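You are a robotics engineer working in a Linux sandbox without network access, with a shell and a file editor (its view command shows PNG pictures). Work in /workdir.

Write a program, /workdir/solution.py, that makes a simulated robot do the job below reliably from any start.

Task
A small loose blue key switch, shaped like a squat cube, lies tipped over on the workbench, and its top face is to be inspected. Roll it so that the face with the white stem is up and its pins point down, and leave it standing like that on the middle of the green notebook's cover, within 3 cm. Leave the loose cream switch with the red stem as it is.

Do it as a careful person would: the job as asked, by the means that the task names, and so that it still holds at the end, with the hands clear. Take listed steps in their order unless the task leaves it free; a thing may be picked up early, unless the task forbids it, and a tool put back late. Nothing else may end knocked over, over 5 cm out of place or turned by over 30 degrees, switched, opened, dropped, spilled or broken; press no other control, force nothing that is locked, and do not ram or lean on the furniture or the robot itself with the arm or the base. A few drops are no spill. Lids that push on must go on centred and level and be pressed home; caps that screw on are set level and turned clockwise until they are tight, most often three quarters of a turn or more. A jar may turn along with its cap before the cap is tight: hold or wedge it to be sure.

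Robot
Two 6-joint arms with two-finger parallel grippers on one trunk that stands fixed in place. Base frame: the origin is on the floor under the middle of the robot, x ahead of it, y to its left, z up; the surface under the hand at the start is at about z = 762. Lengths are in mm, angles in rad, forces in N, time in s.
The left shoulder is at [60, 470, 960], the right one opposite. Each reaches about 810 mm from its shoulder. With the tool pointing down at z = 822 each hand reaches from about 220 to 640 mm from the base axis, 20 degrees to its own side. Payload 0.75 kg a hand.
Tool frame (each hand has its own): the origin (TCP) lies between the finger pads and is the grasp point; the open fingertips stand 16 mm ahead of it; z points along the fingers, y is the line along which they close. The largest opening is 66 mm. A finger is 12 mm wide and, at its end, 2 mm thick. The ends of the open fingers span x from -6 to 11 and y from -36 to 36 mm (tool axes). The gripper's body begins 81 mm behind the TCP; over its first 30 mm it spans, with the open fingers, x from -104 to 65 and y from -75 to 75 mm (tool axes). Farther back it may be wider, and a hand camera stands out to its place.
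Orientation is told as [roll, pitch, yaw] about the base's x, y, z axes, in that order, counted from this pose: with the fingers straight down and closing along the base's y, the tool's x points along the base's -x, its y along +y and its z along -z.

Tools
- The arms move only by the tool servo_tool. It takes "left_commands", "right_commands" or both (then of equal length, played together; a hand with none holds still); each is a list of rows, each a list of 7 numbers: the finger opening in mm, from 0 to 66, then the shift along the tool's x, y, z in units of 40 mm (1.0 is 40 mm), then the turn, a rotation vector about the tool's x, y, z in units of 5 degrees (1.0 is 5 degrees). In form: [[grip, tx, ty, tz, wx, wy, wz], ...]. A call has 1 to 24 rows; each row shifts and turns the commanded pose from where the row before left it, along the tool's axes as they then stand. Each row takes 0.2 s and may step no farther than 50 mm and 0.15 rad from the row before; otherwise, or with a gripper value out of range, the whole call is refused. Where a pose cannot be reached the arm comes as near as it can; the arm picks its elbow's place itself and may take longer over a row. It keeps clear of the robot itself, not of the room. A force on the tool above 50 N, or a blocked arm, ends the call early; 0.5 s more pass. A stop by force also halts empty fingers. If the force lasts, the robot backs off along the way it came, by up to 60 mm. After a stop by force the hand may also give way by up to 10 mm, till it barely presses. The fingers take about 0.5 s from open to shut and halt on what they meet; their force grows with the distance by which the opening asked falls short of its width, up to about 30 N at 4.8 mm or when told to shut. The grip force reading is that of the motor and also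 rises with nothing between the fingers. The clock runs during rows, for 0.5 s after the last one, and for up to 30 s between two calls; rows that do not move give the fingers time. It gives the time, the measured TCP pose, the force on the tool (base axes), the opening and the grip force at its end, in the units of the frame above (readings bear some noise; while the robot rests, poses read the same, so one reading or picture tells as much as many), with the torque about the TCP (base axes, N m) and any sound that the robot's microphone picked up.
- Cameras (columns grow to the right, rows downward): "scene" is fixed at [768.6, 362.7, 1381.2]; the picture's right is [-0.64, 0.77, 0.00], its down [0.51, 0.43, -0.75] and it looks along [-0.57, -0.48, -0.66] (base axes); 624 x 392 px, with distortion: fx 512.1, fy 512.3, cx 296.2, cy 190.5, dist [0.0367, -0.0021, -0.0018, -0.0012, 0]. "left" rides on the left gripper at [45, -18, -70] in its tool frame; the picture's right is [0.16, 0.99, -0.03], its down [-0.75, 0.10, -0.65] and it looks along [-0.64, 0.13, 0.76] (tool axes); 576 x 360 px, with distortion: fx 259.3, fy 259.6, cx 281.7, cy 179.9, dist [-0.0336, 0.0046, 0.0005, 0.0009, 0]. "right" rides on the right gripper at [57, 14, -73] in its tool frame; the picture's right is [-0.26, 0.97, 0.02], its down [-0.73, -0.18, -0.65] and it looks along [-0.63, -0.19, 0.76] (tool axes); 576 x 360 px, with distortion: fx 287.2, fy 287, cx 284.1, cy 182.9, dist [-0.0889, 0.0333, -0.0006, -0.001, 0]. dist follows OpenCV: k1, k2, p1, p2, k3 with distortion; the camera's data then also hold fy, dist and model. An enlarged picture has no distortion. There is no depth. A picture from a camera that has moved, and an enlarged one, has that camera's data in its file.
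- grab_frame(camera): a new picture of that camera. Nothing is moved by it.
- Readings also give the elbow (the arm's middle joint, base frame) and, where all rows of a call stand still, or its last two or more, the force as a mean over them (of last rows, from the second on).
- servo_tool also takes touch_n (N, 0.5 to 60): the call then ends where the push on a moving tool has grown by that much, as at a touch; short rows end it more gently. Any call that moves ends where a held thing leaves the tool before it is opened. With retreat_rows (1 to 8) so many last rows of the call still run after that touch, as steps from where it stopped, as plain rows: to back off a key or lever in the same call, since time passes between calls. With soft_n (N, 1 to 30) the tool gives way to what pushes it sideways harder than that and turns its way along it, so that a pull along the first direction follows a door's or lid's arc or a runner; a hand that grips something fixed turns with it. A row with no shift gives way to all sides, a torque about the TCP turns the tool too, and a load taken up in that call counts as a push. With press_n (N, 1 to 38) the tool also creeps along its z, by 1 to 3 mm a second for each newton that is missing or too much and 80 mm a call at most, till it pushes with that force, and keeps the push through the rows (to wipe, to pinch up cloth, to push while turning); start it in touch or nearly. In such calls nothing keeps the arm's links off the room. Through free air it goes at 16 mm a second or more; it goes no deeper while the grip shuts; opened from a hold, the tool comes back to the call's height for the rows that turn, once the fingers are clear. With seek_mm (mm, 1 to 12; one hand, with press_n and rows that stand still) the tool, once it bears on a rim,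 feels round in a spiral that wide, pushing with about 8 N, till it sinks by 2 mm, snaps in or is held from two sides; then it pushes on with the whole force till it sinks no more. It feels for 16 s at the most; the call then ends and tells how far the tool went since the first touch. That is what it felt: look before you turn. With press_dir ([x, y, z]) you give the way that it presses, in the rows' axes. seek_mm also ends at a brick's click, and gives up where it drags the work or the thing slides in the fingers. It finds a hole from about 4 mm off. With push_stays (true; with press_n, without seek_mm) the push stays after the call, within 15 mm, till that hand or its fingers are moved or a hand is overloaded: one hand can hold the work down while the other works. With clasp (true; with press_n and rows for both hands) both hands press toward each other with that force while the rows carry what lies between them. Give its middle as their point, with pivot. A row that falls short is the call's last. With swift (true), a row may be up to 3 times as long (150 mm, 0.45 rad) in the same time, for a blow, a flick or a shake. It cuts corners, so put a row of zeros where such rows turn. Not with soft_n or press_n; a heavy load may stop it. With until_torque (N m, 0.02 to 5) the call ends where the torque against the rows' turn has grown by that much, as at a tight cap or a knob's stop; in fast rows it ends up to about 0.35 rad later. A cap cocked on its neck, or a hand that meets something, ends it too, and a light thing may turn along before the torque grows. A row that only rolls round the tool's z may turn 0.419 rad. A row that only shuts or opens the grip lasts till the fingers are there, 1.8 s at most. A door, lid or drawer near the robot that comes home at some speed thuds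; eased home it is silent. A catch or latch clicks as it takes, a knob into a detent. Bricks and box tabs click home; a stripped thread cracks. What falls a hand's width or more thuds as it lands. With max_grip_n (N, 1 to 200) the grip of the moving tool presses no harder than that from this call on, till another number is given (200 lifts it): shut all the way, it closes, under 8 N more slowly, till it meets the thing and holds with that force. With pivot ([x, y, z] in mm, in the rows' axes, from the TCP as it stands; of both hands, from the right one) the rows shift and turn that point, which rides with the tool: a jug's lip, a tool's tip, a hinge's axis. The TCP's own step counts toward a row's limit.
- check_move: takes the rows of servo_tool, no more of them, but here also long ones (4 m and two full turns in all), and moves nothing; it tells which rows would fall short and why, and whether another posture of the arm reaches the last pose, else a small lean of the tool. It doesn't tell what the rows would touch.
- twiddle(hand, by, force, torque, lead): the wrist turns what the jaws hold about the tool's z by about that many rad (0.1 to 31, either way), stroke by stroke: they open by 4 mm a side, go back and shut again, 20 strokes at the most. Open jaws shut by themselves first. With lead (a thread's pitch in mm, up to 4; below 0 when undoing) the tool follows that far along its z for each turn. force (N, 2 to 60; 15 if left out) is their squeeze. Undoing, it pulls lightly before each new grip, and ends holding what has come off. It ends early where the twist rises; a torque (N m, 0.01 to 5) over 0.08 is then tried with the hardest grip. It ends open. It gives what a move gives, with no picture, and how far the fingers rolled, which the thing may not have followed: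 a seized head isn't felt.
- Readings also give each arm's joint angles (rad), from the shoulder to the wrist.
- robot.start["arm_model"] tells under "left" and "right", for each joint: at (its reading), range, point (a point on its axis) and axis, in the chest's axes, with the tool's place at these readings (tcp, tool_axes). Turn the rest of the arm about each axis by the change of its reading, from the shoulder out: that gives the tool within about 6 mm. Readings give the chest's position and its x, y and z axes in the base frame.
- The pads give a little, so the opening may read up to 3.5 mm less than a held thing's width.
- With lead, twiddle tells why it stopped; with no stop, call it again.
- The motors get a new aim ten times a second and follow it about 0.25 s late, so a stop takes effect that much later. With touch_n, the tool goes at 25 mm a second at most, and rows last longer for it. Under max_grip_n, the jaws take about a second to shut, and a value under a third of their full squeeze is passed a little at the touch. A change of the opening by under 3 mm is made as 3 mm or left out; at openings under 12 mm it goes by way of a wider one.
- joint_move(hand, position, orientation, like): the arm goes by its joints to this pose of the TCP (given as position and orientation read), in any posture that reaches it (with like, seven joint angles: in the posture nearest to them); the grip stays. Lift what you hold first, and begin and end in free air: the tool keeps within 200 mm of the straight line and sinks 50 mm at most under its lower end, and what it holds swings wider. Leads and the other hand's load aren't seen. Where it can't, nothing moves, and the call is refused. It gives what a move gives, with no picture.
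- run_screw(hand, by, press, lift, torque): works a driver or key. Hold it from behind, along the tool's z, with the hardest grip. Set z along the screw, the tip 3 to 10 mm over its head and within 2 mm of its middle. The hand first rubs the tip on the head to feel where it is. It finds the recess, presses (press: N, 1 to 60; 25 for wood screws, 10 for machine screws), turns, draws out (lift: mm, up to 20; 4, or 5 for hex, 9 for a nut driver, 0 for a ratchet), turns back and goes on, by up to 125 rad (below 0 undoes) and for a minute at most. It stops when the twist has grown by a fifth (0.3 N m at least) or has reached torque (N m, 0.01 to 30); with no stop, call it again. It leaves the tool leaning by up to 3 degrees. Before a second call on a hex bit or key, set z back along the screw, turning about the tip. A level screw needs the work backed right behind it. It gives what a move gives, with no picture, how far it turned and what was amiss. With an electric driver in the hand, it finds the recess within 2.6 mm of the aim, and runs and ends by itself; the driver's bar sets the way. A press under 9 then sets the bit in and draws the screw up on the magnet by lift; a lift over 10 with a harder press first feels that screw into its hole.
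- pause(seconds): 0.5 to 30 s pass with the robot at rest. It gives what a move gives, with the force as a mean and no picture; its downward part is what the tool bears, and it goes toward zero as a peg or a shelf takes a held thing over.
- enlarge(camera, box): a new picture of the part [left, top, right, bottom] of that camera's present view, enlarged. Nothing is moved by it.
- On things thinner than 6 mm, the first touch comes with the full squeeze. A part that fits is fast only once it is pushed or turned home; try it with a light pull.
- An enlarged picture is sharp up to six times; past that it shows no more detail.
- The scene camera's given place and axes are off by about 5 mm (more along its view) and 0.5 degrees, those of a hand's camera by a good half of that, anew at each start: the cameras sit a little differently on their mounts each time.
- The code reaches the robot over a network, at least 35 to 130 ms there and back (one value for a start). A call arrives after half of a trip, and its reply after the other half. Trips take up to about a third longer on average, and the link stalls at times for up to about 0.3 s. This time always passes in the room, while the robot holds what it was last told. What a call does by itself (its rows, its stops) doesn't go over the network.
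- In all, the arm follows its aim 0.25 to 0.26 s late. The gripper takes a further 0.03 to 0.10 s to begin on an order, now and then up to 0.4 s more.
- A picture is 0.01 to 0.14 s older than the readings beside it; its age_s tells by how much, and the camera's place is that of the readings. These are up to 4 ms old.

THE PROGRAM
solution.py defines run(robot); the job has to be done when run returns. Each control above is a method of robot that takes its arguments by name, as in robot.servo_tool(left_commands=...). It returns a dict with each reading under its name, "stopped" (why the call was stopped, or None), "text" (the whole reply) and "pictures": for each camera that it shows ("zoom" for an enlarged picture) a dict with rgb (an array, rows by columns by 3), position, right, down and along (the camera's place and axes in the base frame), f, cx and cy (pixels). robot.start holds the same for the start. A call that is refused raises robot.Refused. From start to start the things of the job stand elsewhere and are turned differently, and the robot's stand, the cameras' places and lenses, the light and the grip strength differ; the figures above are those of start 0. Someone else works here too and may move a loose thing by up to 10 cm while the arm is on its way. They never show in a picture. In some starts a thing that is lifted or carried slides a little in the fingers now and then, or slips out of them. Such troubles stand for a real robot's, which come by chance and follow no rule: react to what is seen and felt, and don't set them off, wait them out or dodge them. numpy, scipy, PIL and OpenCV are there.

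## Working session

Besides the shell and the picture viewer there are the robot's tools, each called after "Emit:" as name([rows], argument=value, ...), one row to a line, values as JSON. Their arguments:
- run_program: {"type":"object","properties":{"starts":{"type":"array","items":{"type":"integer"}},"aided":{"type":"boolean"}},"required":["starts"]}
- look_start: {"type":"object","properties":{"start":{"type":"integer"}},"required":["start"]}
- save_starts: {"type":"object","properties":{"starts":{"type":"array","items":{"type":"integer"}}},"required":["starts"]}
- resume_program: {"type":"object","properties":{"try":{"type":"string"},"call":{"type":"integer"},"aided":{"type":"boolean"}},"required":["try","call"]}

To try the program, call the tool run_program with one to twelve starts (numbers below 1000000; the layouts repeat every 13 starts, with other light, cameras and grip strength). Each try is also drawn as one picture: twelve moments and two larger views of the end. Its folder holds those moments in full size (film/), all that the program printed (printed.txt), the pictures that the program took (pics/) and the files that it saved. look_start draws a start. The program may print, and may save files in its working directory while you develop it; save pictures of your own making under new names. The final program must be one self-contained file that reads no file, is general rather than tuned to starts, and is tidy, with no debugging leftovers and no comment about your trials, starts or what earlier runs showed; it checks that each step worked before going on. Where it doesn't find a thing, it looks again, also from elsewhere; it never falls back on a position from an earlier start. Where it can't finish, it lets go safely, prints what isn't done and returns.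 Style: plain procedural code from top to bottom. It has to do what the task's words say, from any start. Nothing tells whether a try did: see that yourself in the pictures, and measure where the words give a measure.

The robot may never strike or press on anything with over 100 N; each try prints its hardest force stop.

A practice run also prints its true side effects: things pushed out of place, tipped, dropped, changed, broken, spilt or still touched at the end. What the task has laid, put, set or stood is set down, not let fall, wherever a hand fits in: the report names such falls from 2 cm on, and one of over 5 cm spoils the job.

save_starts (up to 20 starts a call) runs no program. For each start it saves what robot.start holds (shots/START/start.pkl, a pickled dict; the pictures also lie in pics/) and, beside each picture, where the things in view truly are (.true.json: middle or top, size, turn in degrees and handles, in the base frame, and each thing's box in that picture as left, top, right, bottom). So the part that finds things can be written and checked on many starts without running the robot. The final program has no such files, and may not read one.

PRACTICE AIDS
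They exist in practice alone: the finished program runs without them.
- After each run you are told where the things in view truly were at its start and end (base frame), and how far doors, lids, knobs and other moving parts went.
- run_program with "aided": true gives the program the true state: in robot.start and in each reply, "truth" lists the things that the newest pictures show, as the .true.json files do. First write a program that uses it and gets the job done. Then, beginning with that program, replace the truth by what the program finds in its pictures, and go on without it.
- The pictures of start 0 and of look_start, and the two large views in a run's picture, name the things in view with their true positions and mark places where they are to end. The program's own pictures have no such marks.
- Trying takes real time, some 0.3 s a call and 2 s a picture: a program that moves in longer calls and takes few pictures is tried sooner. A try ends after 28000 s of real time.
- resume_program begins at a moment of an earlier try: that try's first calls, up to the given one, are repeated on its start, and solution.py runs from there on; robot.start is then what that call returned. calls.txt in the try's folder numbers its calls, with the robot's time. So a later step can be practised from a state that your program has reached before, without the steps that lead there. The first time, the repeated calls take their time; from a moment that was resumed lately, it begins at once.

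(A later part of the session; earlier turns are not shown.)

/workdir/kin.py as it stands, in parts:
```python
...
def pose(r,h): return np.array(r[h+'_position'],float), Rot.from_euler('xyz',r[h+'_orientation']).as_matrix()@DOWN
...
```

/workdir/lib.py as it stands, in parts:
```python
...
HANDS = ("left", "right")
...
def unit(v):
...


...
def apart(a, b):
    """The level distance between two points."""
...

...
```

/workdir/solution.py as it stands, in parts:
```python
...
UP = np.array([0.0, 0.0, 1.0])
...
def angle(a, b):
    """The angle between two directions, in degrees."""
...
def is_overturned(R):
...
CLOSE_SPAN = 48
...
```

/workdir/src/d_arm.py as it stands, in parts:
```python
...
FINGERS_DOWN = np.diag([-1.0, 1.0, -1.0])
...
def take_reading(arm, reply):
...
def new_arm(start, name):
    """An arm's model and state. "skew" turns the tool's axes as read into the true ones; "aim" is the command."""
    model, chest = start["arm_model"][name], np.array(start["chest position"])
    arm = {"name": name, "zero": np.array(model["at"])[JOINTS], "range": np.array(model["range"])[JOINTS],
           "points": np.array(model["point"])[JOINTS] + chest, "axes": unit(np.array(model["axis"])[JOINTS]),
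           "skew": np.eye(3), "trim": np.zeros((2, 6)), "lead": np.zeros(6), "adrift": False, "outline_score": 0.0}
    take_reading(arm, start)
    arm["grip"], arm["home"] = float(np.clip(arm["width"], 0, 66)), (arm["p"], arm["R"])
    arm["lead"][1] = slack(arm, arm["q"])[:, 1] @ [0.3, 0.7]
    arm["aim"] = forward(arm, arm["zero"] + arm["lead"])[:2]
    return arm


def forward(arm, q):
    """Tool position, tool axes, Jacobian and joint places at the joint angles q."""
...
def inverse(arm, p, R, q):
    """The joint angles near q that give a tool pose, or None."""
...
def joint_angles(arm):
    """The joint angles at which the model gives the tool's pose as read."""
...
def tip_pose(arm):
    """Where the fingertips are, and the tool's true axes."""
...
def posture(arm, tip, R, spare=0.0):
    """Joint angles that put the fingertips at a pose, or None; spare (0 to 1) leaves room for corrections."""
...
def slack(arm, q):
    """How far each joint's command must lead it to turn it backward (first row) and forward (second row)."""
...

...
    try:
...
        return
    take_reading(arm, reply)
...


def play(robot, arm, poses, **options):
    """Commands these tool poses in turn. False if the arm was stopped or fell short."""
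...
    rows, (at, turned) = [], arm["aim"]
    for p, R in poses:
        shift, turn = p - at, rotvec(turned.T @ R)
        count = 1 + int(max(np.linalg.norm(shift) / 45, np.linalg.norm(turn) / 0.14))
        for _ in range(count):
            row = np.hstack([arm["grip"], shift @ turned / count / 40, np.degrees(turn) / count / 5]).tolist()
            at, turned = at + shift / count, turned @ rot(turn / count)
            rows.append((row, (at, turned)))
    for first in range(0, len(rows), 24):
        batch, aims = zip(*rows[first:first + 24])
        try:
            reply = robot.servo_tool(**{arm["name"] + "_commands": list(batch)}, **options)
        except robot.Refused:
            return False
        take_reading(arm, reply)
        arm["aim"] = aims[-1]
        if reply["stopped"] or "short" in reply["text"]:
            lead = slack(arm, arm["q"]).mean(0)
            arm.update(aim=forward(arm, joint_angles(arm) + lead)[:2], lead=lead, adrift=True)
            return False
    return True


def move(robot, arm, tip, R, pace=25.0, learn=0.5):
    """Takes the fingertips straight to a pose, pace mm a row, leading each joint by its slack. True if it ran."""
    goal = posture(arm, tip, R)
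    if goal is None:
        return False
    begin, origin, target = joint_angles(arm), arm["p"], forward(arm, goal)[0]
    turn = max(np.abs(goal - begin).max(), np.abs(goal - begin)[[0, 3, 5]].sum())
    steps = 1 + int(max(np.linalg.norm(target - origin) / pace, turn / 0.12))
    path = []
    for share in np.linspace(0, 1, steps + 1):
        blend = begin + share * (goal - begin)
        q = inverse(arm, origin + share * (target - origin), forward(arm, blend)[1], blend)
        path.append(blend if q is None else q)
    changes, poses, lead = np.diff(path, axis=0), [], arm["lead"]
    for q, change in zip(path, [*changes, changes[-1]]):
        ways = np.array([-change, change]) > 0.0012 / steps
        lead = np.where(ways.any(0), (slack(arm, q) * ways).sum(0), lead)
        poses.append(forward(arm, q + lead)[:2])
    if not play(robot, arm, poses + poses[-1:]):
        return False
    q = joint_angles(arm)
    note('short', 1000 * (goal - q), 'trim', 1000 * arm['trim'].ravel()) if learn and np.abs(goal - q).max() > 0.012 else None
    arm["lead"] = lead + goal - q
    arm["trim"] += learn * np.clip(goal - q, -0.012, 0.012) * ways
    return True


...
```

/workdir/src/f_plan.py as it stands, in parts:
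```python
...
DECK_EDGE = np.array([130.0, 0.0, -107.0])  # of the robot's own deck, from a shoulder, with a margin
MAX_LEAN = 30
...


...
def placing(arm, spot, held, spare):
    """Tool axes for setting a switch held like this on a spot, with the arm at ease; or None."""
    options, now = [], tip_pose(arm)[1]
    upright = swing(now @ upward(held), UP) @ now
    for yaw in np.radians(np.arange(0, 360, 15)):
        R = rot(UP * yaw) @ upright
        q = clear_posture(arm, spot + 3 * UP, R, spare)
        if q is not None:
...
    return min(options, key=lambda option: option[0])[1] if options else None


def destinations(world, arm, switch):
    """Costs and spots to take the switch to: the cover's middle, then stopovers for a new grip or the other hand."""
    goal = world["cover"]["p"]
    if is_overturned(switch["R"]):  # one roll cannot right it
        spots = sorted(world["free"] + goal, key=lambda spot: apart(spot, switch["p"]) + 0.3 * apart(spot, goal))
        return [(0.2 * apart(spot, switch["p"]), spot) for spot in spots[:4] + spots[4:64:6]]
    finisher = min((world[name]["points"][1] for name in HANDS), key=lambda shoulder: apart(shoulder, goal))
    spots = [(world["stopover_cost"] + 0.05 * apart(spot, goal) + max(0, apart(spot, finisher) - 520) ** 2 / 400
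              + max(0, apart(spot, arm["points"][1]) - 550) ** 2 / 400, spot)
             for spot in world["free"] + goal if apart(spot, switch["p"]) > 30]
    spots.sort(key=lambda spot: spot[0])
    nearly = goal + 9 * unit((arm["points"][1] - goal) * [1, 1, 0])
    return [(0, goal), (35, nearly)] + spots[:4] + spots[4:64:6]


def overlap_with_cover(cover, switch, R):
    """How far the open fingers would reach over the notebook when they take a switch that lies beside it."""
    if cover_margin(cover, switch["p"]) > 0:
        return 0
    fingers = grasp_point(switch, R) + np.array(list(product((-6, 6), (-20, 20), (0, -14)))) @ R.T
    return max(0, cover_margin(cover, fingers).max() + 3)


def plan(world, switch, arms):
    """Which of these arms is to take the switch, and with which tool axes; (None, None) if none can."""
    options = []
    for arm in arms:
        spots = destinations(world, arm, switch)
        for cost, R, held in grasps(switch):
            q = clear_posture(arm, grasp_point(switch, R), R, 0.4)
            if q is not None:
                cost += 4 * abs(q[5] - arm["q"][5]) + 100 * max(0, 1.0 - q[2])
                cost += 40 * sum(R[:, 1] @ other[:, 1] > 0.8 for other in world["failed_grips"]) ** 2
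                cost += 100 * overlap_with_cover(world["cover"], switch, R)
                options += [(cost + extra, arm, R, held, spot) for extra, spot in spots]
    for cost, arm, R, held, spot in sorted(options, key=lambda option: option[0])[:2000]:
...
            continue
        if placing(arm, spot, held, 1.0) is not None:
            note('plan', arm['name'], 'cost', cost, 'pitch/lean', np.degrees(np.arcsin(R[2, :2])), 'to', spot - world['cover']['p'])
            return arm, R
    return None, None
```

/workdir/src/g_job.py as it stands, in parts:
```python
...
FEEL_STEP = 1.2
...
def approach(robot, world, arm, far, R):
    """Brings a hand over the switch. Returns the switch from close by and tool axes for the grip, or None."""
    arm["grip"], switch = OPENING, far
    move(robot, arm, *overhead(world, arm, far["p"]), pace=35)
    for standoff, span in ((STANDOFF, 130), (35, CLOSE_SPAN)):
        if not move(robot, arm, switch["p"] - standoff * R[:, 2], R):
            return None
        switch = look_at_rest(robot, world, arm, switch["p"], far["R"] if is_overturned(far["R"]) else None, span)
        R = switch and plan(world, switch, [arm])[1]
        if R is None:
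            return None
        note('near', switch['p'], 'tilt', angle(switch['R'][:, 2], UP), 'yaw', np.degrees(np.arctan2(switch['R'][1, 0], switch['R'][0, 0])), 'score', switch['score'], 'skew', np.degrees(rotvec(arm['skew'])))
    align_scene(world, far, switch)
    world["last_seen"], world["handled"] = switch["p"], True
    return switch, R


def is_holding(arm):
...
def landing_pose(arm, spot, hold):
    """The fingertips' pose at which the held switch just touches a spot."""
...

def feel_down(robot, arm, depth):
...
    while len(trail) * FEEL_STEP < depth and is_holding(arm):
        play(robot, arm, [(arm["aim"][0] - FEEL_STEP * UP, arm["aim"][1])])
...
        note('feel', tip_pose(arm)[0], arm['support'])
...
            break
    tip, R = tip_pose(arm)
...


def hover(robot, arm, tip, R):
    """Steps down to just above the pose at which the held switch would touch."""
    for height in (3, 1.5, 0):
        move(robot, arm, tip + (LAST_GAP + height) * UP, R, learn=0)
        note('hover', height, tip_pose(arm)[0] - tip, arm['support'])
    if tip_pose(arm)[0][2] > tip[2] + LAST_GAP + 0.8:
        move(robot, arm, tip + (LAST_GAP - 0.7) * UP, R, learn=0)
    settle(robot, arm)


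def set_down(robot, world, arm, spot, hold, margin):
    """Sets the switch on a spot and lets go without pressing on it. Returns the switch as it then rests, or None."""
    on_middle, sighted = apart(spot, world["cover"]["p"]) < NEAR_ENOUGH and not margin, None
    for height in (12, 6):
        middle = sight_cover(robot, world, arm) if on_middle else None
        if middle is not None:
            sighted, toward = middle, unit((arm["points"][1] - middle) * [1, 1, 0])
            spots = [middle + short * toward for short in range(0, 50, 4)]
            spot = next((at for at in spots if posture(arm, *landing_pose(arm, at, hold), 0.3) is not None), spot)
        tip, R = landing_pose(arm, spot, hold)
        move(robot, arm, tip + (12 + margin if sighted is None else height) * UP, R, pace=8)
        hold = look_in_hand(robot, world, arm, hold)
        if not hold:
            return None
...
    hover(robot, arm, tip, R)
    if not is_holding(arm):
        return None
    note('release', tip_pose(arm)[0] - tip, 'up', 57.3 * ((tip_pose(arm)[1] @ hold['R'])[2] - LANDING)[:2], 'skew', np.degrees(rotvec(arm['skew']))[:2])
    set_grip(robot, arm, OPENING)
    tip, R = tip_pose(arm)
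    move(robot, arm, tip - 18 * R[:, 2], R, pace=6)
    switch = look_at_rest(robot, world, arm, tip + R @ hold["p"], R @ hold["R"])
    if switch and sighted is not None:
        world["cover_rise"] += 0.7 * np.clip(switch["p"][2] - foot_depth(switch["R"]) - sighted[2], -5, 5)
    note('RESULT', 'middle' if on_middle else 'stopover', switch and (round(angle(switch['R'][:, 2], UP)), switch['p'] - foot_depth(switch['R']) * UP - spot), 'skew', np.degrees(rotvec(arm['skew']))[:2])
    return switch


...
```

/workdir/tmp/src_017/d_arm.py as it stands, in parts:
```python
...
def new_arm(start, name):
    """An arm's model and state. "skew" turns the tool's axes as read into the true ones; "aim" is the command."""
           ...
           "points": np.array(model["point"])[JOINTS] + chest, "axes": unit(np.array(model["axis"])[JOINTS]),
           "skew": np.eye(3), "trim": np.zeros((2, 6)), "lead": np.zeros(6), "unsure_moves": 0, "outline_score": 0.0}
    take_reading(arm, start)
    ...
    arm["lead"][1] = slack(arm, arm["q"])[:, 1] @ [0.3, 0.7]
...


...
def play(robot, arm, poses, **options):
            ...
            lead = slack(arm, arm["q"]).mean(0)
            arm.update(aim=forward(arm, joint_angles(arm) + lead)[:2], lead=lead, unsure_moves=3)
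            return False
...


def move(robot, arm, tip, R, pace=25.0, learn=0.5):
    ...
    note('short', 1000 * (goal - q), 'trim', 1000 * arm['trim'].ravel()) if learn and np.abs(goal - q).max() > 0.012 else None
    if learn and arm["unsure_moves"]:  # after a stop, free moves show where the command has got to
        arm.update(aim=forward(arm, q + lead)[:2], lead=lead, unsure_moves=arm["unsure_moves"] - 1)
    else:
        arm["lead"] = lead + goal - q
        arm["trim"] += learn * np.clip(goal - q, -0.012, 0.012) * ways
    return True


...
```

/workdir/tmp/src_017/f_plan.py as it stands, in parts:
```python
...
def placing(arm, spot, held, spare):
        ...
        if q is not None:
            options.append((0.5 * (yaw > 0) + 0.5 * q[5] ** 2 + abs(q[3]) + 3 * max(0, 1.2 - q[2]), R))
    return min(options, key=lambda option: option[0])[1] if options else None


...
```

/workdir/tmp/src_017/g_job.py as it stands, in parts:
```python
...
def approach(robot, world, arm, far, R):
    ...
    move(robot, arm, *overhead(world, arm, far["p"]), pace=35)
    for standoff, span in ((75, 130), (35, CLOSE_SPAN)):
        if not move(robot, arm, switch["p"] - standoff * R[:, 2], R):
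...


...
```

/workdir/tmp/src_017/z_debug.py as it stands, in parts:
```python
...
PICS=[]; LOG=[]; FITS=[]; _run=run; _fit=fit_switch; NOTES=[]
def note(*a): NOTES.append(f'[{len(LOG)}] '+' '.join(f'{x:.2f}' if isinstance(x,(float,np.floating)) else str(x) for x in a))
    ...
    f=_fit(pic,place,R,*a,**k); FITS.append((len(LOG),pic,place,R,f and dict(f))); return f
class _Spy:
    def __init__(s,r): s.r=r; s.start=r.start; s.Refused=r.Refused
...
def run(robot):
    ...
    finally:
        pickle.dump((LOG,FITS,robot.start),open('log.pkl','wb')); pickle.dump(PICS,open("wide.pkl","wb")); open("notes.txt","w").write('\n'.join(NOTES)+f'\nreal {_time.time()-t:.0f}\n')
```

```bash
cd /workdir && python3 - <<'E'
def sub(path,old,new):
    s=open(path).read(); assert s.count(old)==1,(path,old,s.count(old)); open(path,'w').write(s.replace(old,new))
d='src/d_arm.py'
sub(d,'"unsure_moves": 0, ','"adrift": False, ')
sub(d,'''def play(robot, arm, poses, **options):
    """Commands these tool poses in turn. False if the arm was stopped or fell short."""
''','''def anchor(robot, arm):
    """Sets the command outright: after a stop it is not known where the rows have left it."""
    p, R = arm["aim"]
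    orientation = Rotation.from_matrix(R @ FINGERS_DOWN).as_euler("xyz")
    try:
        reply = robot.joint_move(hand=arm["name"], position=p.tolist(), orientation=orientation.tolist(),
                                 like=np.insert(arm["q"], 2, 0).tolist())
    except robot.Refused as e:
        note('ANCHOR REFUSED', e)
        return
    take_reading(arm, reply)
    arm["adrift"] = bool(reply["stopped"])
    note('anchored', arm['p'], arm['width'])


def play(robot, arm, poses, **options):
    """Commands these tool poses in turn. False if the arm was stopped or fell short."""
    if arm["adrift"]:
        anchor(robot, arm)
''')
sub(d,'lead=lead, unsure_moves=3)','lead=lead, adrift=True)')
sub(d,'''    if learn and arm["unsure_moves"]:  # after a stop, free moves show where the command has got to
        arm.update(aim=forward(arm, q + lead)[:2], lead=lead, unsure_moves=arm["unsure_moves"] - 1)
    else:
        arm["lead"] = lead + goal - q
        arm["trim"] += learn * np.clip(goal - q, -0.012, 0.012) * ways
''','''    arm["lead"] = lead + goal - q
    arm["trim"] += learn * np.clip(goal - q, -0.012, 0.012) * ways
''')
g='src/g_job.py'
s=open(g).read()
a=s.index('def feel_down('); b=s.index('def hover(')
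s=s[:a]+'''def feel_down(robot, arm, depth):
    """Sinks in small steps, by depth at most, till the hand is borne up, and backs off. Returns that lowest pose."""
    (top, R), trail = tip_pose(arm), []
    move(robot, arm, top - 2 * UP, R, learn=0)
    while len(trail) * FEEL_STEP < depth and is_holding(arm):
        play(robot, arm, [(arm["aim"][0] - FEEL_STEP * UP, arm["aim"][1])])
        trail.append((top[2] - tip_pose(arm)[0][2], arm["support"]))
        sunk, forces = np.transpose(trail[-4:])
        note('feel', tip_pose(arm)[0], arm['support'])
        slack_taken_up = sunk[-1] > 3.5 or forces[-1] > 12
        if len(trail) > 3 and slack_taken_up and sunk[-1] - sunk[0] < 0.9 and forces[-1] - forces.min() > 2:
            break
    tip, R = tip_pose(arm)
    move(robot, arm, tip + 7 * UP, R, pace=4, learn=0)
    return tip, R


'''+s[b:]
open(g,'w').write(s)
sub(g,'''    tip, R = landing_pose(arm, spot, hold)
    if sighted is None and feel_down(robot, arm, 40 + margin):
        tip, R = tip_pose(arm)
''','''    tip, R = feel_down(robot, arm, 45 + margin) if sighted is None else landing_pose(arm, spot, hold)
''')
f='src/f_plan.py'
sub(f,'''            options.append((0.5 * (yaw > 0) + 0.5 * q[5] ** 2 + abs(q[3]) + 3 * max(0, 1.2 - q[2]), R))
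''','''            cost = 0.5 * (yaw > 0) + 0.5 * q[5] ** 2 + abs(q[3]) + 3 * max(0, 1.2 - q[2])
            if is_overturned(R @ held):  # the next roll is easiest with the stem toward the shoulder
                cost += angle(R @ held[:, 2] * [1, 1, 0], (arm["points"][1] - spot) * [1, 1, 0]) / 30
            options.append((cost, R))
''')
sub(f,'''        if placing(arm, spot, held, 1.0) is not None:
''','''        if posture(arm, switch["p"] - STANDOFF * R[:, 2], R, 0.1) is None:
            continue
        if placing(arm, spot, held, 1.0) is not None:
''')
sub(f,'MAX_LEAN = 30\n','MAX_LEAN = 30\nSTANDOFF = 75  # from where the hand first looks at the switch\n')
sub(g,'((75, 130), (35, CLOSE_SPAN))','((STANDOFF, 130), (35, CLOSE_SPAN))')
E
sh build.sh && cat src/[a-g]_*.py src/y_inject.py src/z_debug.py > solution.py && python3 -c "import solution"
```

```text
(no output)
```

Emit:
run_program(starts=[302,305,303,307], aided=true)

```text
start 302: the program ran to its end; ended at 105 s after 76 calls; force stops 0; side effects: none; picture: runs/021_start302/film.png
truly, at the start (base frame, mm): spare low key switch middle [376.0, 219.0, 757.0], turned -16.0 degrees; notebook middle [396.0, -26.0, 759.0], turned 62.0 degrees; key stem middle [376.0, 219.0, 764.0], slid to -0.0 (shut 0.0, open 3.0); key stem middle [421.0, 185.0, 768.0], slid to -0.0 (shut 0.0, open 4.0); spare key switch middle [421.0, 185.0, 760.0], turned -97.0 degrees; alcohol bottle cap middle [511.0, 422.0, 871.0], turned -125.0 degrees; alcohol bottle middle [511.0, 422.0, 814.0], turned -125.0 degrees; row four number one low key switch middle [616.0, 7.0, 768.0], turned 83.0 degrees; row four number two low key switch middle [618.0, 26.0, 768.0], turned 83.0 degrees; row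 four number three low key switch middle [620.0, 44.0, 768.0], turned 83.0 degrees; row three number one key switch middle [635.0, 14.0, 766.0], turned 83.0 degrees; row four number four low key switch middle [622.0, 62.0, 768.0], turned 83.0 degrees; row three number two key switch middle [638.0, 42.0, 766.0], turned 83.0 degrees; row four number five low key switch middle [624.0, 80.0, 768.0], turned 83.0 degrees; row two number one key switch middle [653.0, 7.0, 766.0], turned 83.0 degrees; row three number three key switch middle [640.0, 60.0, 766.0], turned 83.0 degrees
truly, at the end (base frame, mm): spare low key switch middle [396.0, -24.0, 771.0], turned 30.0 degrees; notebook middle [396.0, -26.0, 759.0], turned 62.0 degrees; alcohol bottle cap middle [511.0, 422.0, 871.0], turned -125.0 degrees; alcohol bottle middle [511.0, 422.0, 814.0], turned -125.0 degrees; spare key switch middle [421.0, 185.0, 760.0], turned -97.0 degrees; black test lead middle [661.0, -392.0, 760.0]
truly, parts that move: key stem slides from 0 (shut) to 3 (open) mm: -0 at the start, -0 to -0 on the way, -0 at the end; key stem slides from 0 (shut) to 4 (open) mm: -0 at the start, -0 to -0 on the way, -0 at the end; row four number three key stem slides from 0 (shut) to 3 (open) mm: -0 at the start, -0 to -0 on the way, -0 at the end; row four number four key stem slides from 0 (shut) to 3 (open) mm: -0 at the start, -0 to -0 on the way, -0 at the end
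The blue switch stands, stem up, on the middle of the notebook's cover.

start 305: the program ran to its end; ended at 292 s after 285 calls; force stops 0; side effects: none; picture: runs/021_start305/film.png
truly, at the start (base frame, mm): spare low key switch middle [457.0, -152.0, 764.0], turned 70.0 degrees; notebook middle [401.0, -441.0, 765.0], turned -32.0 degrees; key stem middle [460.0, -153.0, 769.0], slid to -0.0 (shut 0.0, open 3.0); spare key switch middle [466.0, 147.0, 766.0], turned -141.0 degrees; alcohol bottle cap middle [424.0, -686.0, 877.0], turned -162.0 degrees; row four number one low key switch middle [604.0, 10.0, 774.0], turned 48.0 degrees; alcohol bottle middle [424.0, -686.0, 820.0], turned -162.0 degrees; row four number two low key switch middle [616.0, 24.0, 774.0], turned 48.0 degrees; row three number one key switch middle [624.0, 5.0, 772.0], turned 48.0 degrees; row four number three low key switch middle [629.0, 37.0, 774.0], turned 48.0 degrees; row two number one key switch middle [635.0, -11.0, 772.0], turned 48.0 degrees; row three number two key switch middle [642.0, 25.0, 772.0], turned 48.0 degrees; row one number one key switch middle [645.0, -27.0, 773.0], turned 48.0 degrees; row four number four low key switch middle [641.0, 51.0, 774.0], turned 48.0 degrees; row two number two key switch middle [650.0, 6.0, 772.0], turned 48.0 degrees; row one number two key switch middle [657.0, -13.0, 773.0], turned 48.0 degrees
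truly, at the end (base frame, mm): spare low key switch middle [402.0, -442.0, 777.0], turned -129.0 degrees; notebook middle [401.0, -441.0, 765.0], turned -32.0 degrees; key stem middle [402.0, -441.0, 783.0], slid to -0.0 (shut 0.0, open 3.0); alcohol bottle cap middle [424.0, -686.0, 877.0], turned -162.0 degrees; alcohol bottle middle [424.0, -686.0, 820.0], turned -162.0 degrees; spare key switch middle [466.0, 147.0, 766.0], turned -141.0 degrees; red test lead middle [647.0, -560.0, 766.0]
truly, parts that move: key stem slides from 0 (shut) to 3 (open) mm: -0 at the start, -0 to -0 on the way, -0 at the end; multimeter dial turns from 0 (shut) to 120 (open) degrees: 0 at the start, 0 to 0 on the way, 0 at the end
The blue switch stands, stem up, on the middle of the notebook's cover.

start 303: the program ran to its end; ended at 150 s after 118 calls; force stops 0; side effects: spare low was lifted, not slid; picture: runs/021_start303/film.png
truly, at the start (base frame, mm): spare low key switch middle [582.0, 111.0, 774.0], turned -129.0 degrees; notebook middle [509.0, -122.0, 776.0], turned 43.0 degrees; key stem middle [479.0, 246.0, 785.0], slid to -0.0 (shut 0.0, open 4.0); spare key switch middle [479.0, 246.0, 777.0], turned -109.0 degrees; key stem middle [582.0, 111.0, 781.0], slid to -0.0 (shut 0.0, open 3.0); row wire middle [625.0, 185.0, 773.0], turned -84.0 degrees; row wire middle [635.0, 189.0, 773.0], turned -84.0 degrees; row four number twelve low key switch middle [642.0, 262.0, 785.0], turned 120.0 degrees; row four number eleven low key switch middle [651.0, 246.0, 785.0], turned 120.0 degrees; row four number ten low key switch middle [660.0, 230.0, 785.0], turned 120.0 degrees; row three number eleven key switch middle [658.0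, 271.0, 783.0], turned 120.0 degrees; row four number nine low key switch middle [669.0, 214.0, 785.0], turned 120.0 degrees; row three number ten key switch middle [667.0, 255.0, 783.0], turned 120.0 degrees; row four number eight low key switch middle [678.0, 199.0, 785.0], turned 120.0 degrees; row three number nine key switch middle [676.0, 239.0, 783.0], turned 120.0 degrees; row three number eight key switch middle [685.0, 223.0, 783.0], turned 120.0 degrees
truly, at the end (base frame, mm): spare low key switch middle [561.0, 18.0, 776.0], turned 57.0 degrees; notebook middle [509.0, -122.0, 776.0], turned 43.0 degrees; alcohol bottle cap middle [579.0, -430.0, 888.0], turned -153.0 degrees; alcohol bottle middle [579.0, -430.0, 831.0], turned -153.0 degrees; spare key switch middle [479.0, 246.0, 777.0], turned -109.0 degrees
truly, parts that move: key stem slides from 0 (shut) to 4 (open) mm: -0 at the start, -0 to -0 on the way, -0 at the end; key stem slides from 0 (shut) to 3 (open) mm: -0 at the start, -0 to -0 on the way, -0 at the end
Not done: the blue switch does not stand on the middle of the notebook's cover.

start 307: the program ran to its end; ended at 414 s after 377 calls; force stops 0; side effects: none; picture: runs/021_start307/film.png
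truly, at the start (base frame, mm): spare low key switch middle [481.0, 216.0, 768.0], turned 171.0 degrees; notebook middle [404.0, -90.0, 769.0], turned 104.0 degrees; key stem middle [373.0, 315.0, 778.0], slid to -0.0 (shut 0.0, open 4.0); spare key switch middle [373.0, 315.0, 770.0], turned -123.0 degrees; key stem middle [481.0, 218.0, 773.0], slid to -0.0 (shut 0.0, open 3.0); row wire middle [524.0, 243.0, 766.0], turned -84.0 degrees; row wire middle [540.0, 268.0, 766.0], turned -84.0 degrees; row four number nine low key switch middle [572.0, 287.0, 778.0], turned 104.0 degrees; row four number eight low key switch middle [576.0, 269.0, 778.0], turned 104.0 degrees; row four number ten low key switch middle [568.0, 305.0, 778.0], turned 104.0 degrees; row four number seven low key switch middle [581.0, 252.0, 778.0], turned 104.0 degrees; row four number eleven low key switch middle [563.0, 323.0, 778.0], turned 104.0 degrees; row four number six low key switch middle [585.0, 234.0, 778.0], turned 104.0 degrees; row four number twelve low key switch middle [559.0, 340.0, 778.0], turned 104.0 degrees; row four number five low key switch middle [590.0, 216.0, 778.0], turned 104.0 degrees; row three number eight key switch middle [590.0, 292.0, 776.0], turned 104.0 degrees
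truly, at the end (base frame, mm): spare low key switch middle [400.0, -87.0, 781.0], turned -135.0 degrees; notebook middle [404.0, -89.0, 769.0], turned 104.0 degrees; key stem middle [373.0, 315.0, 778.0], slid to -0.0 (shut 0.0, open 4.0); spare key switch middle [373.0, 315.0, 770.0], turned -123.0 degrees; row four number twelve low key switch middle [559.0, 340.0, 778.0], turned 104.0 degrees; row four number eleven low key switch middle [563.0, 323.0, 778.0], turned 104.0 degrees; row three number eleven key switch middle [577.0, 345.0, 776.0], turned 104.0 degrees; alcohol bottle middle [536.0, -421.0, 824.0], turned 146.0 degrees; row four number ten low key switch middle [568.0, 305.0, 778.0], turned 104.0 degrees; row three number ten key switch middle [581.0, 327.0, 776.0], turned 104.0 degrees; row two number eleven key switch middle [595.0, 345.0, 776.0], turned 104.0 degrees; row four number nine low key switch middle [572.0, 287.0, 778.0], turned 104.0 degrees; row three number nine key switch middle [585.0, 309.0, 776.0], turned 104.0 degrees; row two number ten key switch middle [601.0, 323.0, 776.0], turned 104.0 degrees; row four number eight low key switch middle [576.0, 269.0, 778.0], turned 104.0 degrees; row three number eight key switch middle [590.0, 292.0, 776.0], turned 104.0 degrees
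truly, parts that move: key stem slides from 0 (shut) to 4 (open) mm: -0 at the start, -0 to -0 on the way, -0 at the end; key stem slides from 0 (shut) to 3 (open) mm: -0 at the start, -0 to -0 on the way, -0 at the end
The blue switch stands, stem up, on the middle of the notebook's cover.
```

```bash
cd /workdir && cat > hov.py <<'E'
import re,glob,sys,numpy as np
for d in sys.argv[1:]:
    f=d+'/notes.txt'; hs=[];fe=[]
    for l in open(f):
        m=re.search(r'feel \[(.*?)\] (\S+)',l)
        if m: fe.append((float(m.group(1).split()[2]),float(m.group(2))))
        m=re.search(r'hover \S+ \[(.*?)\] (\S+)',l)
        if m: hs.append(float(m.group(1).split()[2]))
        m=re.search(r'release \[(.*?)\]',l)
        if m: rel=m.group(1).split()[2]
        m=re.search(r'RESULT (\w+) \(?(\w+)(.*?) skew',l)
        if m:
            print(d[9:],fe and (len(fe),round(fe[0][0]-fe[-1][0],1),fe[0][1],fe[-1][1]),hs,rel,m.group(1)[:3],m.group(2),re.sub(r'[ a-z()]','',m.group(3))); hs=[];fe=[]
E
python3 hov.py runs/021*; grep -h -i "anchor" runs/021*/notes.txt; grep -c short runs/021*/notes.txt;  awk -F'[][]' '$2>=27' runs/021_start303/notes.txt | cut -c1-150 | head -30
```

```text
start302 [] [2.2, 3.1, 1.4] 2.2 mid 3 ,[0.7,-0.9,0.3]
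start303 (21, 19.0, 4.8, 7.2) [2.1, 1.1, 1.1] 0.8 sto 81 ,[-1.6,-1.8,-2.]
start305 (21, 19.6, 5.4, 12.7) [4.4, 2.2, 1.3] 1.5 sto 81 ,[1.,-1.,-2.3]
start305 (23, 25.2, 6.7, 13.5) [2.3, 1.3, 0.1] 0.1 sto 3 ,[-4.3,-0.9,-5.5]
start305 [] [4.2, 1.8, 1.4] 1.4 mid 27 ,[-2.4,2.3,0.5]
start305 [] [3.4, 2.8, 1.2] 1.1 mid 3 ,[-0.6,-0.5,0.3]
start307 (29, 29.6, 2.9, 7.7) [3.7, 1.8, 2.1] 2.8 sto 116 ,[5.6,-3.9,-6.9]
start307 (22, 18.7, 3.3, 7.7) [6.0, 1.9, -0.1] 2.2 sto 116 ,[2.8,-4.5,-1.7]
start307 (23, 21.9, 4.6, 6.9) [6.6, 7.5, 9.6] 5.5 sto 85 ,[4.,8.7,-2.2]
start307 (25, 22.6, 4.9, 10.0) [2.3, 2.6, -0.0] -0.2 sto 26 ,[2.4,2.,-2.5]
start307 [] [4.4, 2.3, 2.3] 1.4 mid 3 ,[0.1,-0.4,-1.1]
[29] anchored [391.2  39.4 802.1] 0.00
[29] anchored [449.5  29.  817.6] 0.00
[29] anchored [ 425.4 -355.7  812.5] 0.00
[32] anchored [357.6  80.4 810.3] 0.00
runs/021_start302/notes.txt:3
runs/021_start303/notes.txt:7
runs/021_start305/notes.txt:5
runs/021_start307/notes.txt:22
[28] STOPPED stopped in row 1 (left hand): the force on the tool changed by as much as was asked; the commanded pose now lies on the row's line, as fa
[28] INJECT STOPPED [452.7  25.6 802.5]
[28] empty 0.00
[29] anchored [449.5  29.  817.6] 0.00
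[31] short [ -1.3   2.2 -17.3   3.6  12.9  -4.2] trim [ 2.4 -0.3  2.3 -1.  -3.1  3.8 -0.1 -0.4  3.3 -3.4 -3.   2.3]
[32] short [ -1.    7.8 -25.9   3.3  10.4  -4.9] trim [ 2.4  0.8  2.3 -1.  -3.1  3.8 -0.7 -0.4 -2.7 -3.4  3.   0.2]
[36] survey scene [502.6  44.7 774.2] tilt 143.13 score 0.63 cover [ 515.5 -119.5  779.3] 0.96 1.00
[36] plan left cost 384.89 pitch/lean [-30.   0.] to [ 24.5 199.5 -13. ]
[37] short [ -1.9  -1.3   4.4  -0.3 -14.1  -0.2] trim [-2.1  2.5 -3.7 -1.  -3.1 -2.4 -0.7 -0.4 -3.  -1.8  6.7  0.2]
[40] plan left cost 381.33 pitch/lean [-30.   0.] to [ 24.5 199.5 -13. ]
[40] near [510.7  50.8 775.3] tilt 143.13 yaw -119.45 score 0.78 skew [-1.1 -2.6 -0. ]
[42] plan left cost 381.49 pitch/lean [-30.   0.] to [ 24.5 199.5 -13. ]
[42] near [508.4  49.2 774.1] tilt 143.13 yaw -119.39 score 0.82 skew [-1.1 -2.6 -0. ]
[42] align [ 3.9  4.2 -3. ] bench 766.23 cover [ 521.2 -114.3  779.2]
[44] take 30 miss [-1.2 -0.1 29.1] skew [-1.1 -2.6] p [508.2  49.2 774.5]
[46] take 14 miss [ 0.4 -2.4 14. ] skew [-1.1 -2.6] p [507.9  48.5 774. ]
[48] take 6 miss [-1.2 -0.5  5.5] skew [-1.1 -2.6] p [507.6  48.6 774.5]
[51] take 0 miss [-1.7 -2.1  1.6] skew [-1.1 -2.6] p [507.9  48.1 773.8]
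[54] take 0 miss [-0.7 -1.4 -0.6] skew [-1.1 -2.6] p [507.8  48.3 774.2]
[57] cover (array([0.1, 0.3, 0. ]), 0.96, 1.0)
[57] carry [565.7  25.2 766.2] pitch/lean [30.   0.3]
[59] short [  0.7  -8.3  12.9  -1.4 -11.1   0.6] trim [-0.5  1.  -7.8 -2.2 -6.2 -3.2 -1.6  1.3 -6.1 -1.4 -2.   2.7]
[60] cover (array([-0.2,  0.3,  0. ]), 0.94, 1.0)
[64] feel [567.4  23.2 788.1] 4.80
[65] feel [567.5  23.1 788.2] 4.70
[66] feel [567.4  22.9 786.6] 4.30
[67] feel [567.3  23.  785.4] 4.80
[68] feel [567.3  23.  784.8] 4.80
[69] feel [566.9  23.4 782.6] 3.80
[70] feel [566.9  23.3 781.6] 4.40
```

```bash
cd /workdir && grep -E "short|hover|carry|release|anchored" runs/021_start307/notes.txt | cut -c1-150 | head -60; grep -c short runs/016*/notes.txt runs/015_start205/notes.txt;  python3 - <<'E'
import pickle,numpy as np
for s in (303,307):
    LOG,F,st=pickle.load(open(f'/workdir/runs/021_start{s}/log.pkl','rb'))
    print([np.round(np.array(st['arm_model'][h]['point'][1])+st['chest position']) for h in ('left','right')])
E
```

```text
[27] carry [300.3  22.  761.8] pitch/lean [10.3 -2.8]
[32] anchored [357.6  80.4 810.3] 0.00
[34] short [  1.7   5.  -14.5   0.2   6.8   3.5] trim [-0.8 -3.9  5.4 -2.1 -3.3 -4.9  1.3 -0.5  6.8  3.9 -5.   3.1]
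[36] short [ 8.4 -4.1 -6.3  2.4 -0.6 14. ] trim [ 0.   0.6 -3.9  0.2 -3.3 -3.1 -1.7 -0.5  6.8  3.9 -3.6 -0.1]
[45] short [ -3.9  -0.1  -1.2   6.9   0.3 -12.4] trim [ 2.9 -1.4 -7.6 -5.7  0.2 -0.8 -3.5  1.2 -0.7  1.3 -2.9  4.2]
[49] short [ -3.2   1.9  -5.1  11.4   0.7 -13.1] trim [ 0.4 -1.4 -6.5  1.2  2.  -0.8 -3.5 -0.7 -0.7  1.3 -2.9 -3.8]
[56] carry [420.6  95.8 765. ] pitch/lean [30.   0.6]
[92] hover 3 [-1.6  0.2  3.7] 4.10
[93] hover 1.50 [-0.4 -0.9  1.8] 4.60
[94] hover 0 [-0.5 -0.6  2.1] -7.30
[96] release [-0.6 -0.7  2.8] up [47.1 -6.2] skew [-2.   0.1]
[122] carry [420.3  40.6 762.5] pitch/lean [-13.5   0.1]
[151] hover 3 [ 0.8 -1.4  6. ] -5.50
[152] hover 1.50 [-0.2 -1.   1.9] 4.80
[153] hover 0 [-0.3 -0.7 -0.1] 4.80
[154] release [ 0.5 -1.9  2.2] up [54.6 -5.2] skew [-2.   0.1]
[160] short [-21.9  -6.7  -6.6   4.   15.2 -16.4] trim [-0.5 -4.4 -3.8 -0.7  4.3 -2.6 -0.5  0.5 -0.   1.8 -1.5  1.6]
[210] short [ -3.6 -15.7  25.6  -2.   -4.9  -2.5] trim [-2.8  0.  -5.  -1.6  2.7 -2.4  0.  -1.2  0.   0.   0.   0. ]
[214] short [ -4.6 -12.1  29.5   5.5 -20.1  -9. ] trim [-3.   0.   5.3 -2.6 -1.4 -2.8 -1.8 -6.7  0.  -3.  -2.5  0. ]
[216] short [ -1.5 -10.   12.7   3.2  -3.6  -4.5] trim [ -3.    0.   11.3   0.2  -7.4  -2.8  -4.1 -12.7   0.   -3.   -2.5  -4.5]
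[220] short [  0.9  14.8 -17.6  -2.4  16.7   2.3] trim [ -3.8  -5.   12.8  -0.5  -8.6  -5.1  -4.1 -10.    6.   -1.5  -2.5  -4. ]
[227] carry [419.3 -53.4 776.4] pitch/lean [ 7.5 -0.6]
[257] hover 3 [1.6 1.  6.6] -4.00
[258] hover 1.50 [1.2 2.1 7.5] -3.70
[259] hover 0 [3.2 5.  9.6] -1.20
[261] release [3.8 5.9 5.5] up [54.6 -5.3] skew [0. 0.]
[263] short [ -1.7  -9.8  15.6  -0.1 -10.8   1. ] trim [-5.7 -4.1  9.6 -3.4 -2.6 -6.6 -5.2 -2.7  6.8 -1.5 -8.4 -2.8]
[265] short [ -1.  -13.2  23.4  -0.6  -7.5   0.2] trim [ -5.7  -9.   15.6  -3.4  -2.6  -6.1  -6.   -2.7   6.8  -1.5 -13.8  -2.8]
[267] short [  6.   14.3 -43.3   2.2   3.    3.3] trim [ -6.3 -12.3  21.6  -3.4  -2.6  -6.   -6.5  -2.7  10.   -2.8 -11.9  -3.5]
[270] short [  5.5 -14.   -4.1  -3.    8.1   3.7] trim [ -3.3 -12.3  15.6  -2.3  -1.1  -4.3  -6.5   3.3  10.   -2.8 -11.9  -3.5]
[289] carry [422.4 -62.8 776.5] pitch/lean [-29.8  -3.3]
[324] hover 3 [ 0.2 -0.7  2.3] 5.10
[325] hover 1.50 [ 0.7 -1.   2.6] 4.80
[326] hover 0 [-0.  -0.7 -0. ] 6.20
[327] release [-0.6 -1.1 -0.2] up [21.4 -1.5] skew [0. 0.]
[329] short [ -3.5   0.7  -1.3  18.7  -1.3 -22.4] trim [ -7.2 -12.    5.   -0.5  -1.8  -6.5  -9.4  -4.4  10.9  -2.9  -5.6 -13.7]
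[332] short [ 0.  -1.6  1.6 -4.  12.  -0.1] trim [ -7.2 -11.1   5.   -0.5  -1.8 -10.6 -10.4  -4.4  11.7  -1.2  -8.8 -13.7]
[333] short [-10.8  22.4 -39.6  -2.1  10.1  -7.4] trim [ -7.2 -11.1   5.8  -0.5  -1.8 -10.7 -10.4  -5.2  11.7  -3.2  -2.8 -13.7]
[337] short [  4.9 -14.9  27.   -0.  -12.3   9.1] trim [-12.6 -11.1   1.4  -1.5   3.3 -15.1 -11.4  -2.3  11.7  -3.2  -2.3 -13.7]
[342] short [  0.6  -3.9  11.5  -0.8 -13.9  -2.2] trim [-10.2 -11.1   7.4  -1.5  -2.7 -15.1 -10.6  -9.5  16.5  -2.6  -8.3  -8.9]
[355] carry [403.9 -88.1 773.9] pitch/lean [-22.5  -3.4]
[360] short [ -6.7   1.1  -2.6  23.1  -3.9 -23.3] trim [ -7.7 -10.7  12.8   1.8  -4.6 -12.9 -10.3 -10.   14.8  -2.5 -12.1 -13.5]
[365] hover 3 [-0.7 -0.1  4.4] 5.60
[366] hover 1.50 [-1.4  0.2  2.3] 4.10
[367] hover 0 [0.4 0.3 2.3] 4.40
[369] release [ 0.6 -0.4  1.4] up [-0.3  0.1] skew [-1.9 -1.6]
[371] short [ -5.4   0.2   0.3  16.8   1.9 -20.1] trim [-11.  -10.7  12.8  -2.2  -6.8 -18.9 -10.3  -7.6  12.7   3.5 -12.1  -9.9]
[374] short [  1.7   0.6  -4.6 -12.5   8.    4. ] trim [-11.   -8.9  12.8  -2.2  -6.8 -16.7 -13.1  -7.6   9.7   7.7  -7.9  -9.9]
[375] short [ 10.   28.4 -54.8  -1.9  22.1  14.4] trim [-10.2  -8.9  10.5  -2.2  -6.8 -14.7 -13.1  -7.3   9.7   1.7  -3.9  -9.9]
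runs/016_start10/notes.txt:0
runs/016_start2/notes.txt:0
runs/015_start205/notes.txt:0
[array([ 60., 470., 960.]), array([  60., -470.,  960.])]
[array([ 60., 470., 960.]), array([  60., -470.,  960.])]
```

```bash
cd /workdir && python3 - <<'E'
def sub(path,old,new):
    s=open(path).read(); assert s.count(old)==1,(path,old,s.count(old)); open(path,'w').write(s.replace(old,new))
sub('src/d_arm.py','"adrift": False, ','"adrift": True, ')
f='src/f_plan.py'
s=open(f).read()
a=s.index('def destinations('); b=s.index('def overlap_with_cover(')
s=s[:a]+'''def destinations(world, arm, switch):
    """Costs and spots to take the switch to: the cover's middle, then stopovers for a new grip or the other hand."""
    goal, shoulder = world["cover"]["p"], arm["points"][1]
    if is_overturned(switch["R"]):  # one roll cannot right it, and the next one needs easy reach
        ends, spots = [], [(0.2 * apart(spot, switch["p"]) + 0.1 * apart(spot, goal) + strain(spot, shoulder, 430), spot)
                           for spot in world["free"] + goal]
    else:
        finisher = min((world[name]["points"][1] for name in HANDS), key=lambda point: apart(point, goal))
        ends = [(0, goal), (35, goal + 9 * unit((shoulder - goal) * [1, 1, 0]))]
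        spots = [(world["stopover_cost"] + 0.05 * apart(spot, goal) + strain(spot, finisher, 520)
                  + strain(spot, shoulder, 550), spot) for spot in world["free"] + goal if apart(spot, switch["p"]) > 30]
    spots.sort(key=lambda spot: spot[0])
    return ends + spots[:4] + spots[4:64:6]


'''+s[b:]
s=s.replace('def destinations(','''def strain(spot, shoulder, easy_reach):
    return max(0, apart(spot, shoulder) - easy_reach) ** 2 / 400


def destinations(''')
open(f,'w').write(s)
z='src/z_debug.py'
sub(z,'class _Spy:','''_play=play; MOVES=[]
def play(robot,arm,poses,**k):
    if arm['adrift']: anchor(robot,arm)
    q0=joint_angles(arm); ok=_play(robot,arm,poses,**k); q=joint_angles(arm)
    qs=[inverse(arm,*p,q) for p in poses[-3:]]
    if ok and all(x is not None for x in qs): MOVES.append(dict(n=len(LOG),name=arm['name'],q0=q0,q=q,cmd=np.array(qs),rows=len(poses),places=forward(arm,q)[3],p=arm['p'],R=arm['R'],spins=forward(arm,q)[2][3:].T,slack=slack(arm,q),trim=arm['trim'].copy()))
    return ok
class _Spy:''')
sub(z,'pickle.dump(PICS,open("wide.pkl","wb"))','pickle.dump(MOVES,open("moves.pkl","wb"))')
E
sh build.sh; python3 -c "import solution"; grep -n "def new_arm" -A12 src/d_arm.py
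```

```text
18:def new_arm(start, name):
19-    """An arm's model and state. "skew" turns the tool's axes as read into the true ones; "aim" is the command."""
20-    model, chest = start["arm_model"][name], np.array(start["chest position"])
21-    arm = {"name": name, "zero": np.array(model["at"])[JOINTS], "range": np.array(model["range"])[JOINTS],
22-           "points": np.array(model["point"])[JOINTS] + chest, "axes": unit(np.array(model["axis"])[JOINTS]),
23-           "skew": np.eye(3), "trim": np.zeros((2, 6)), "lead": np.zeros(6), "adrift": True, "outline_score": 0.0}
24-    take_reading(arm, start)
25-    arm["grip"], arm["home"] = float(np.clip(arm["width"], 0, 66)), (arm["p"], arm["R"])
26-    arm["lead"][1] = slack(arm, arm["q"])[:, 1] @ [0.3, 0.7]
27-    arm["aim"] = forward(arm, arm["zero"] + arm["lead"])[:2]
28-    return arm
29-
30-
```

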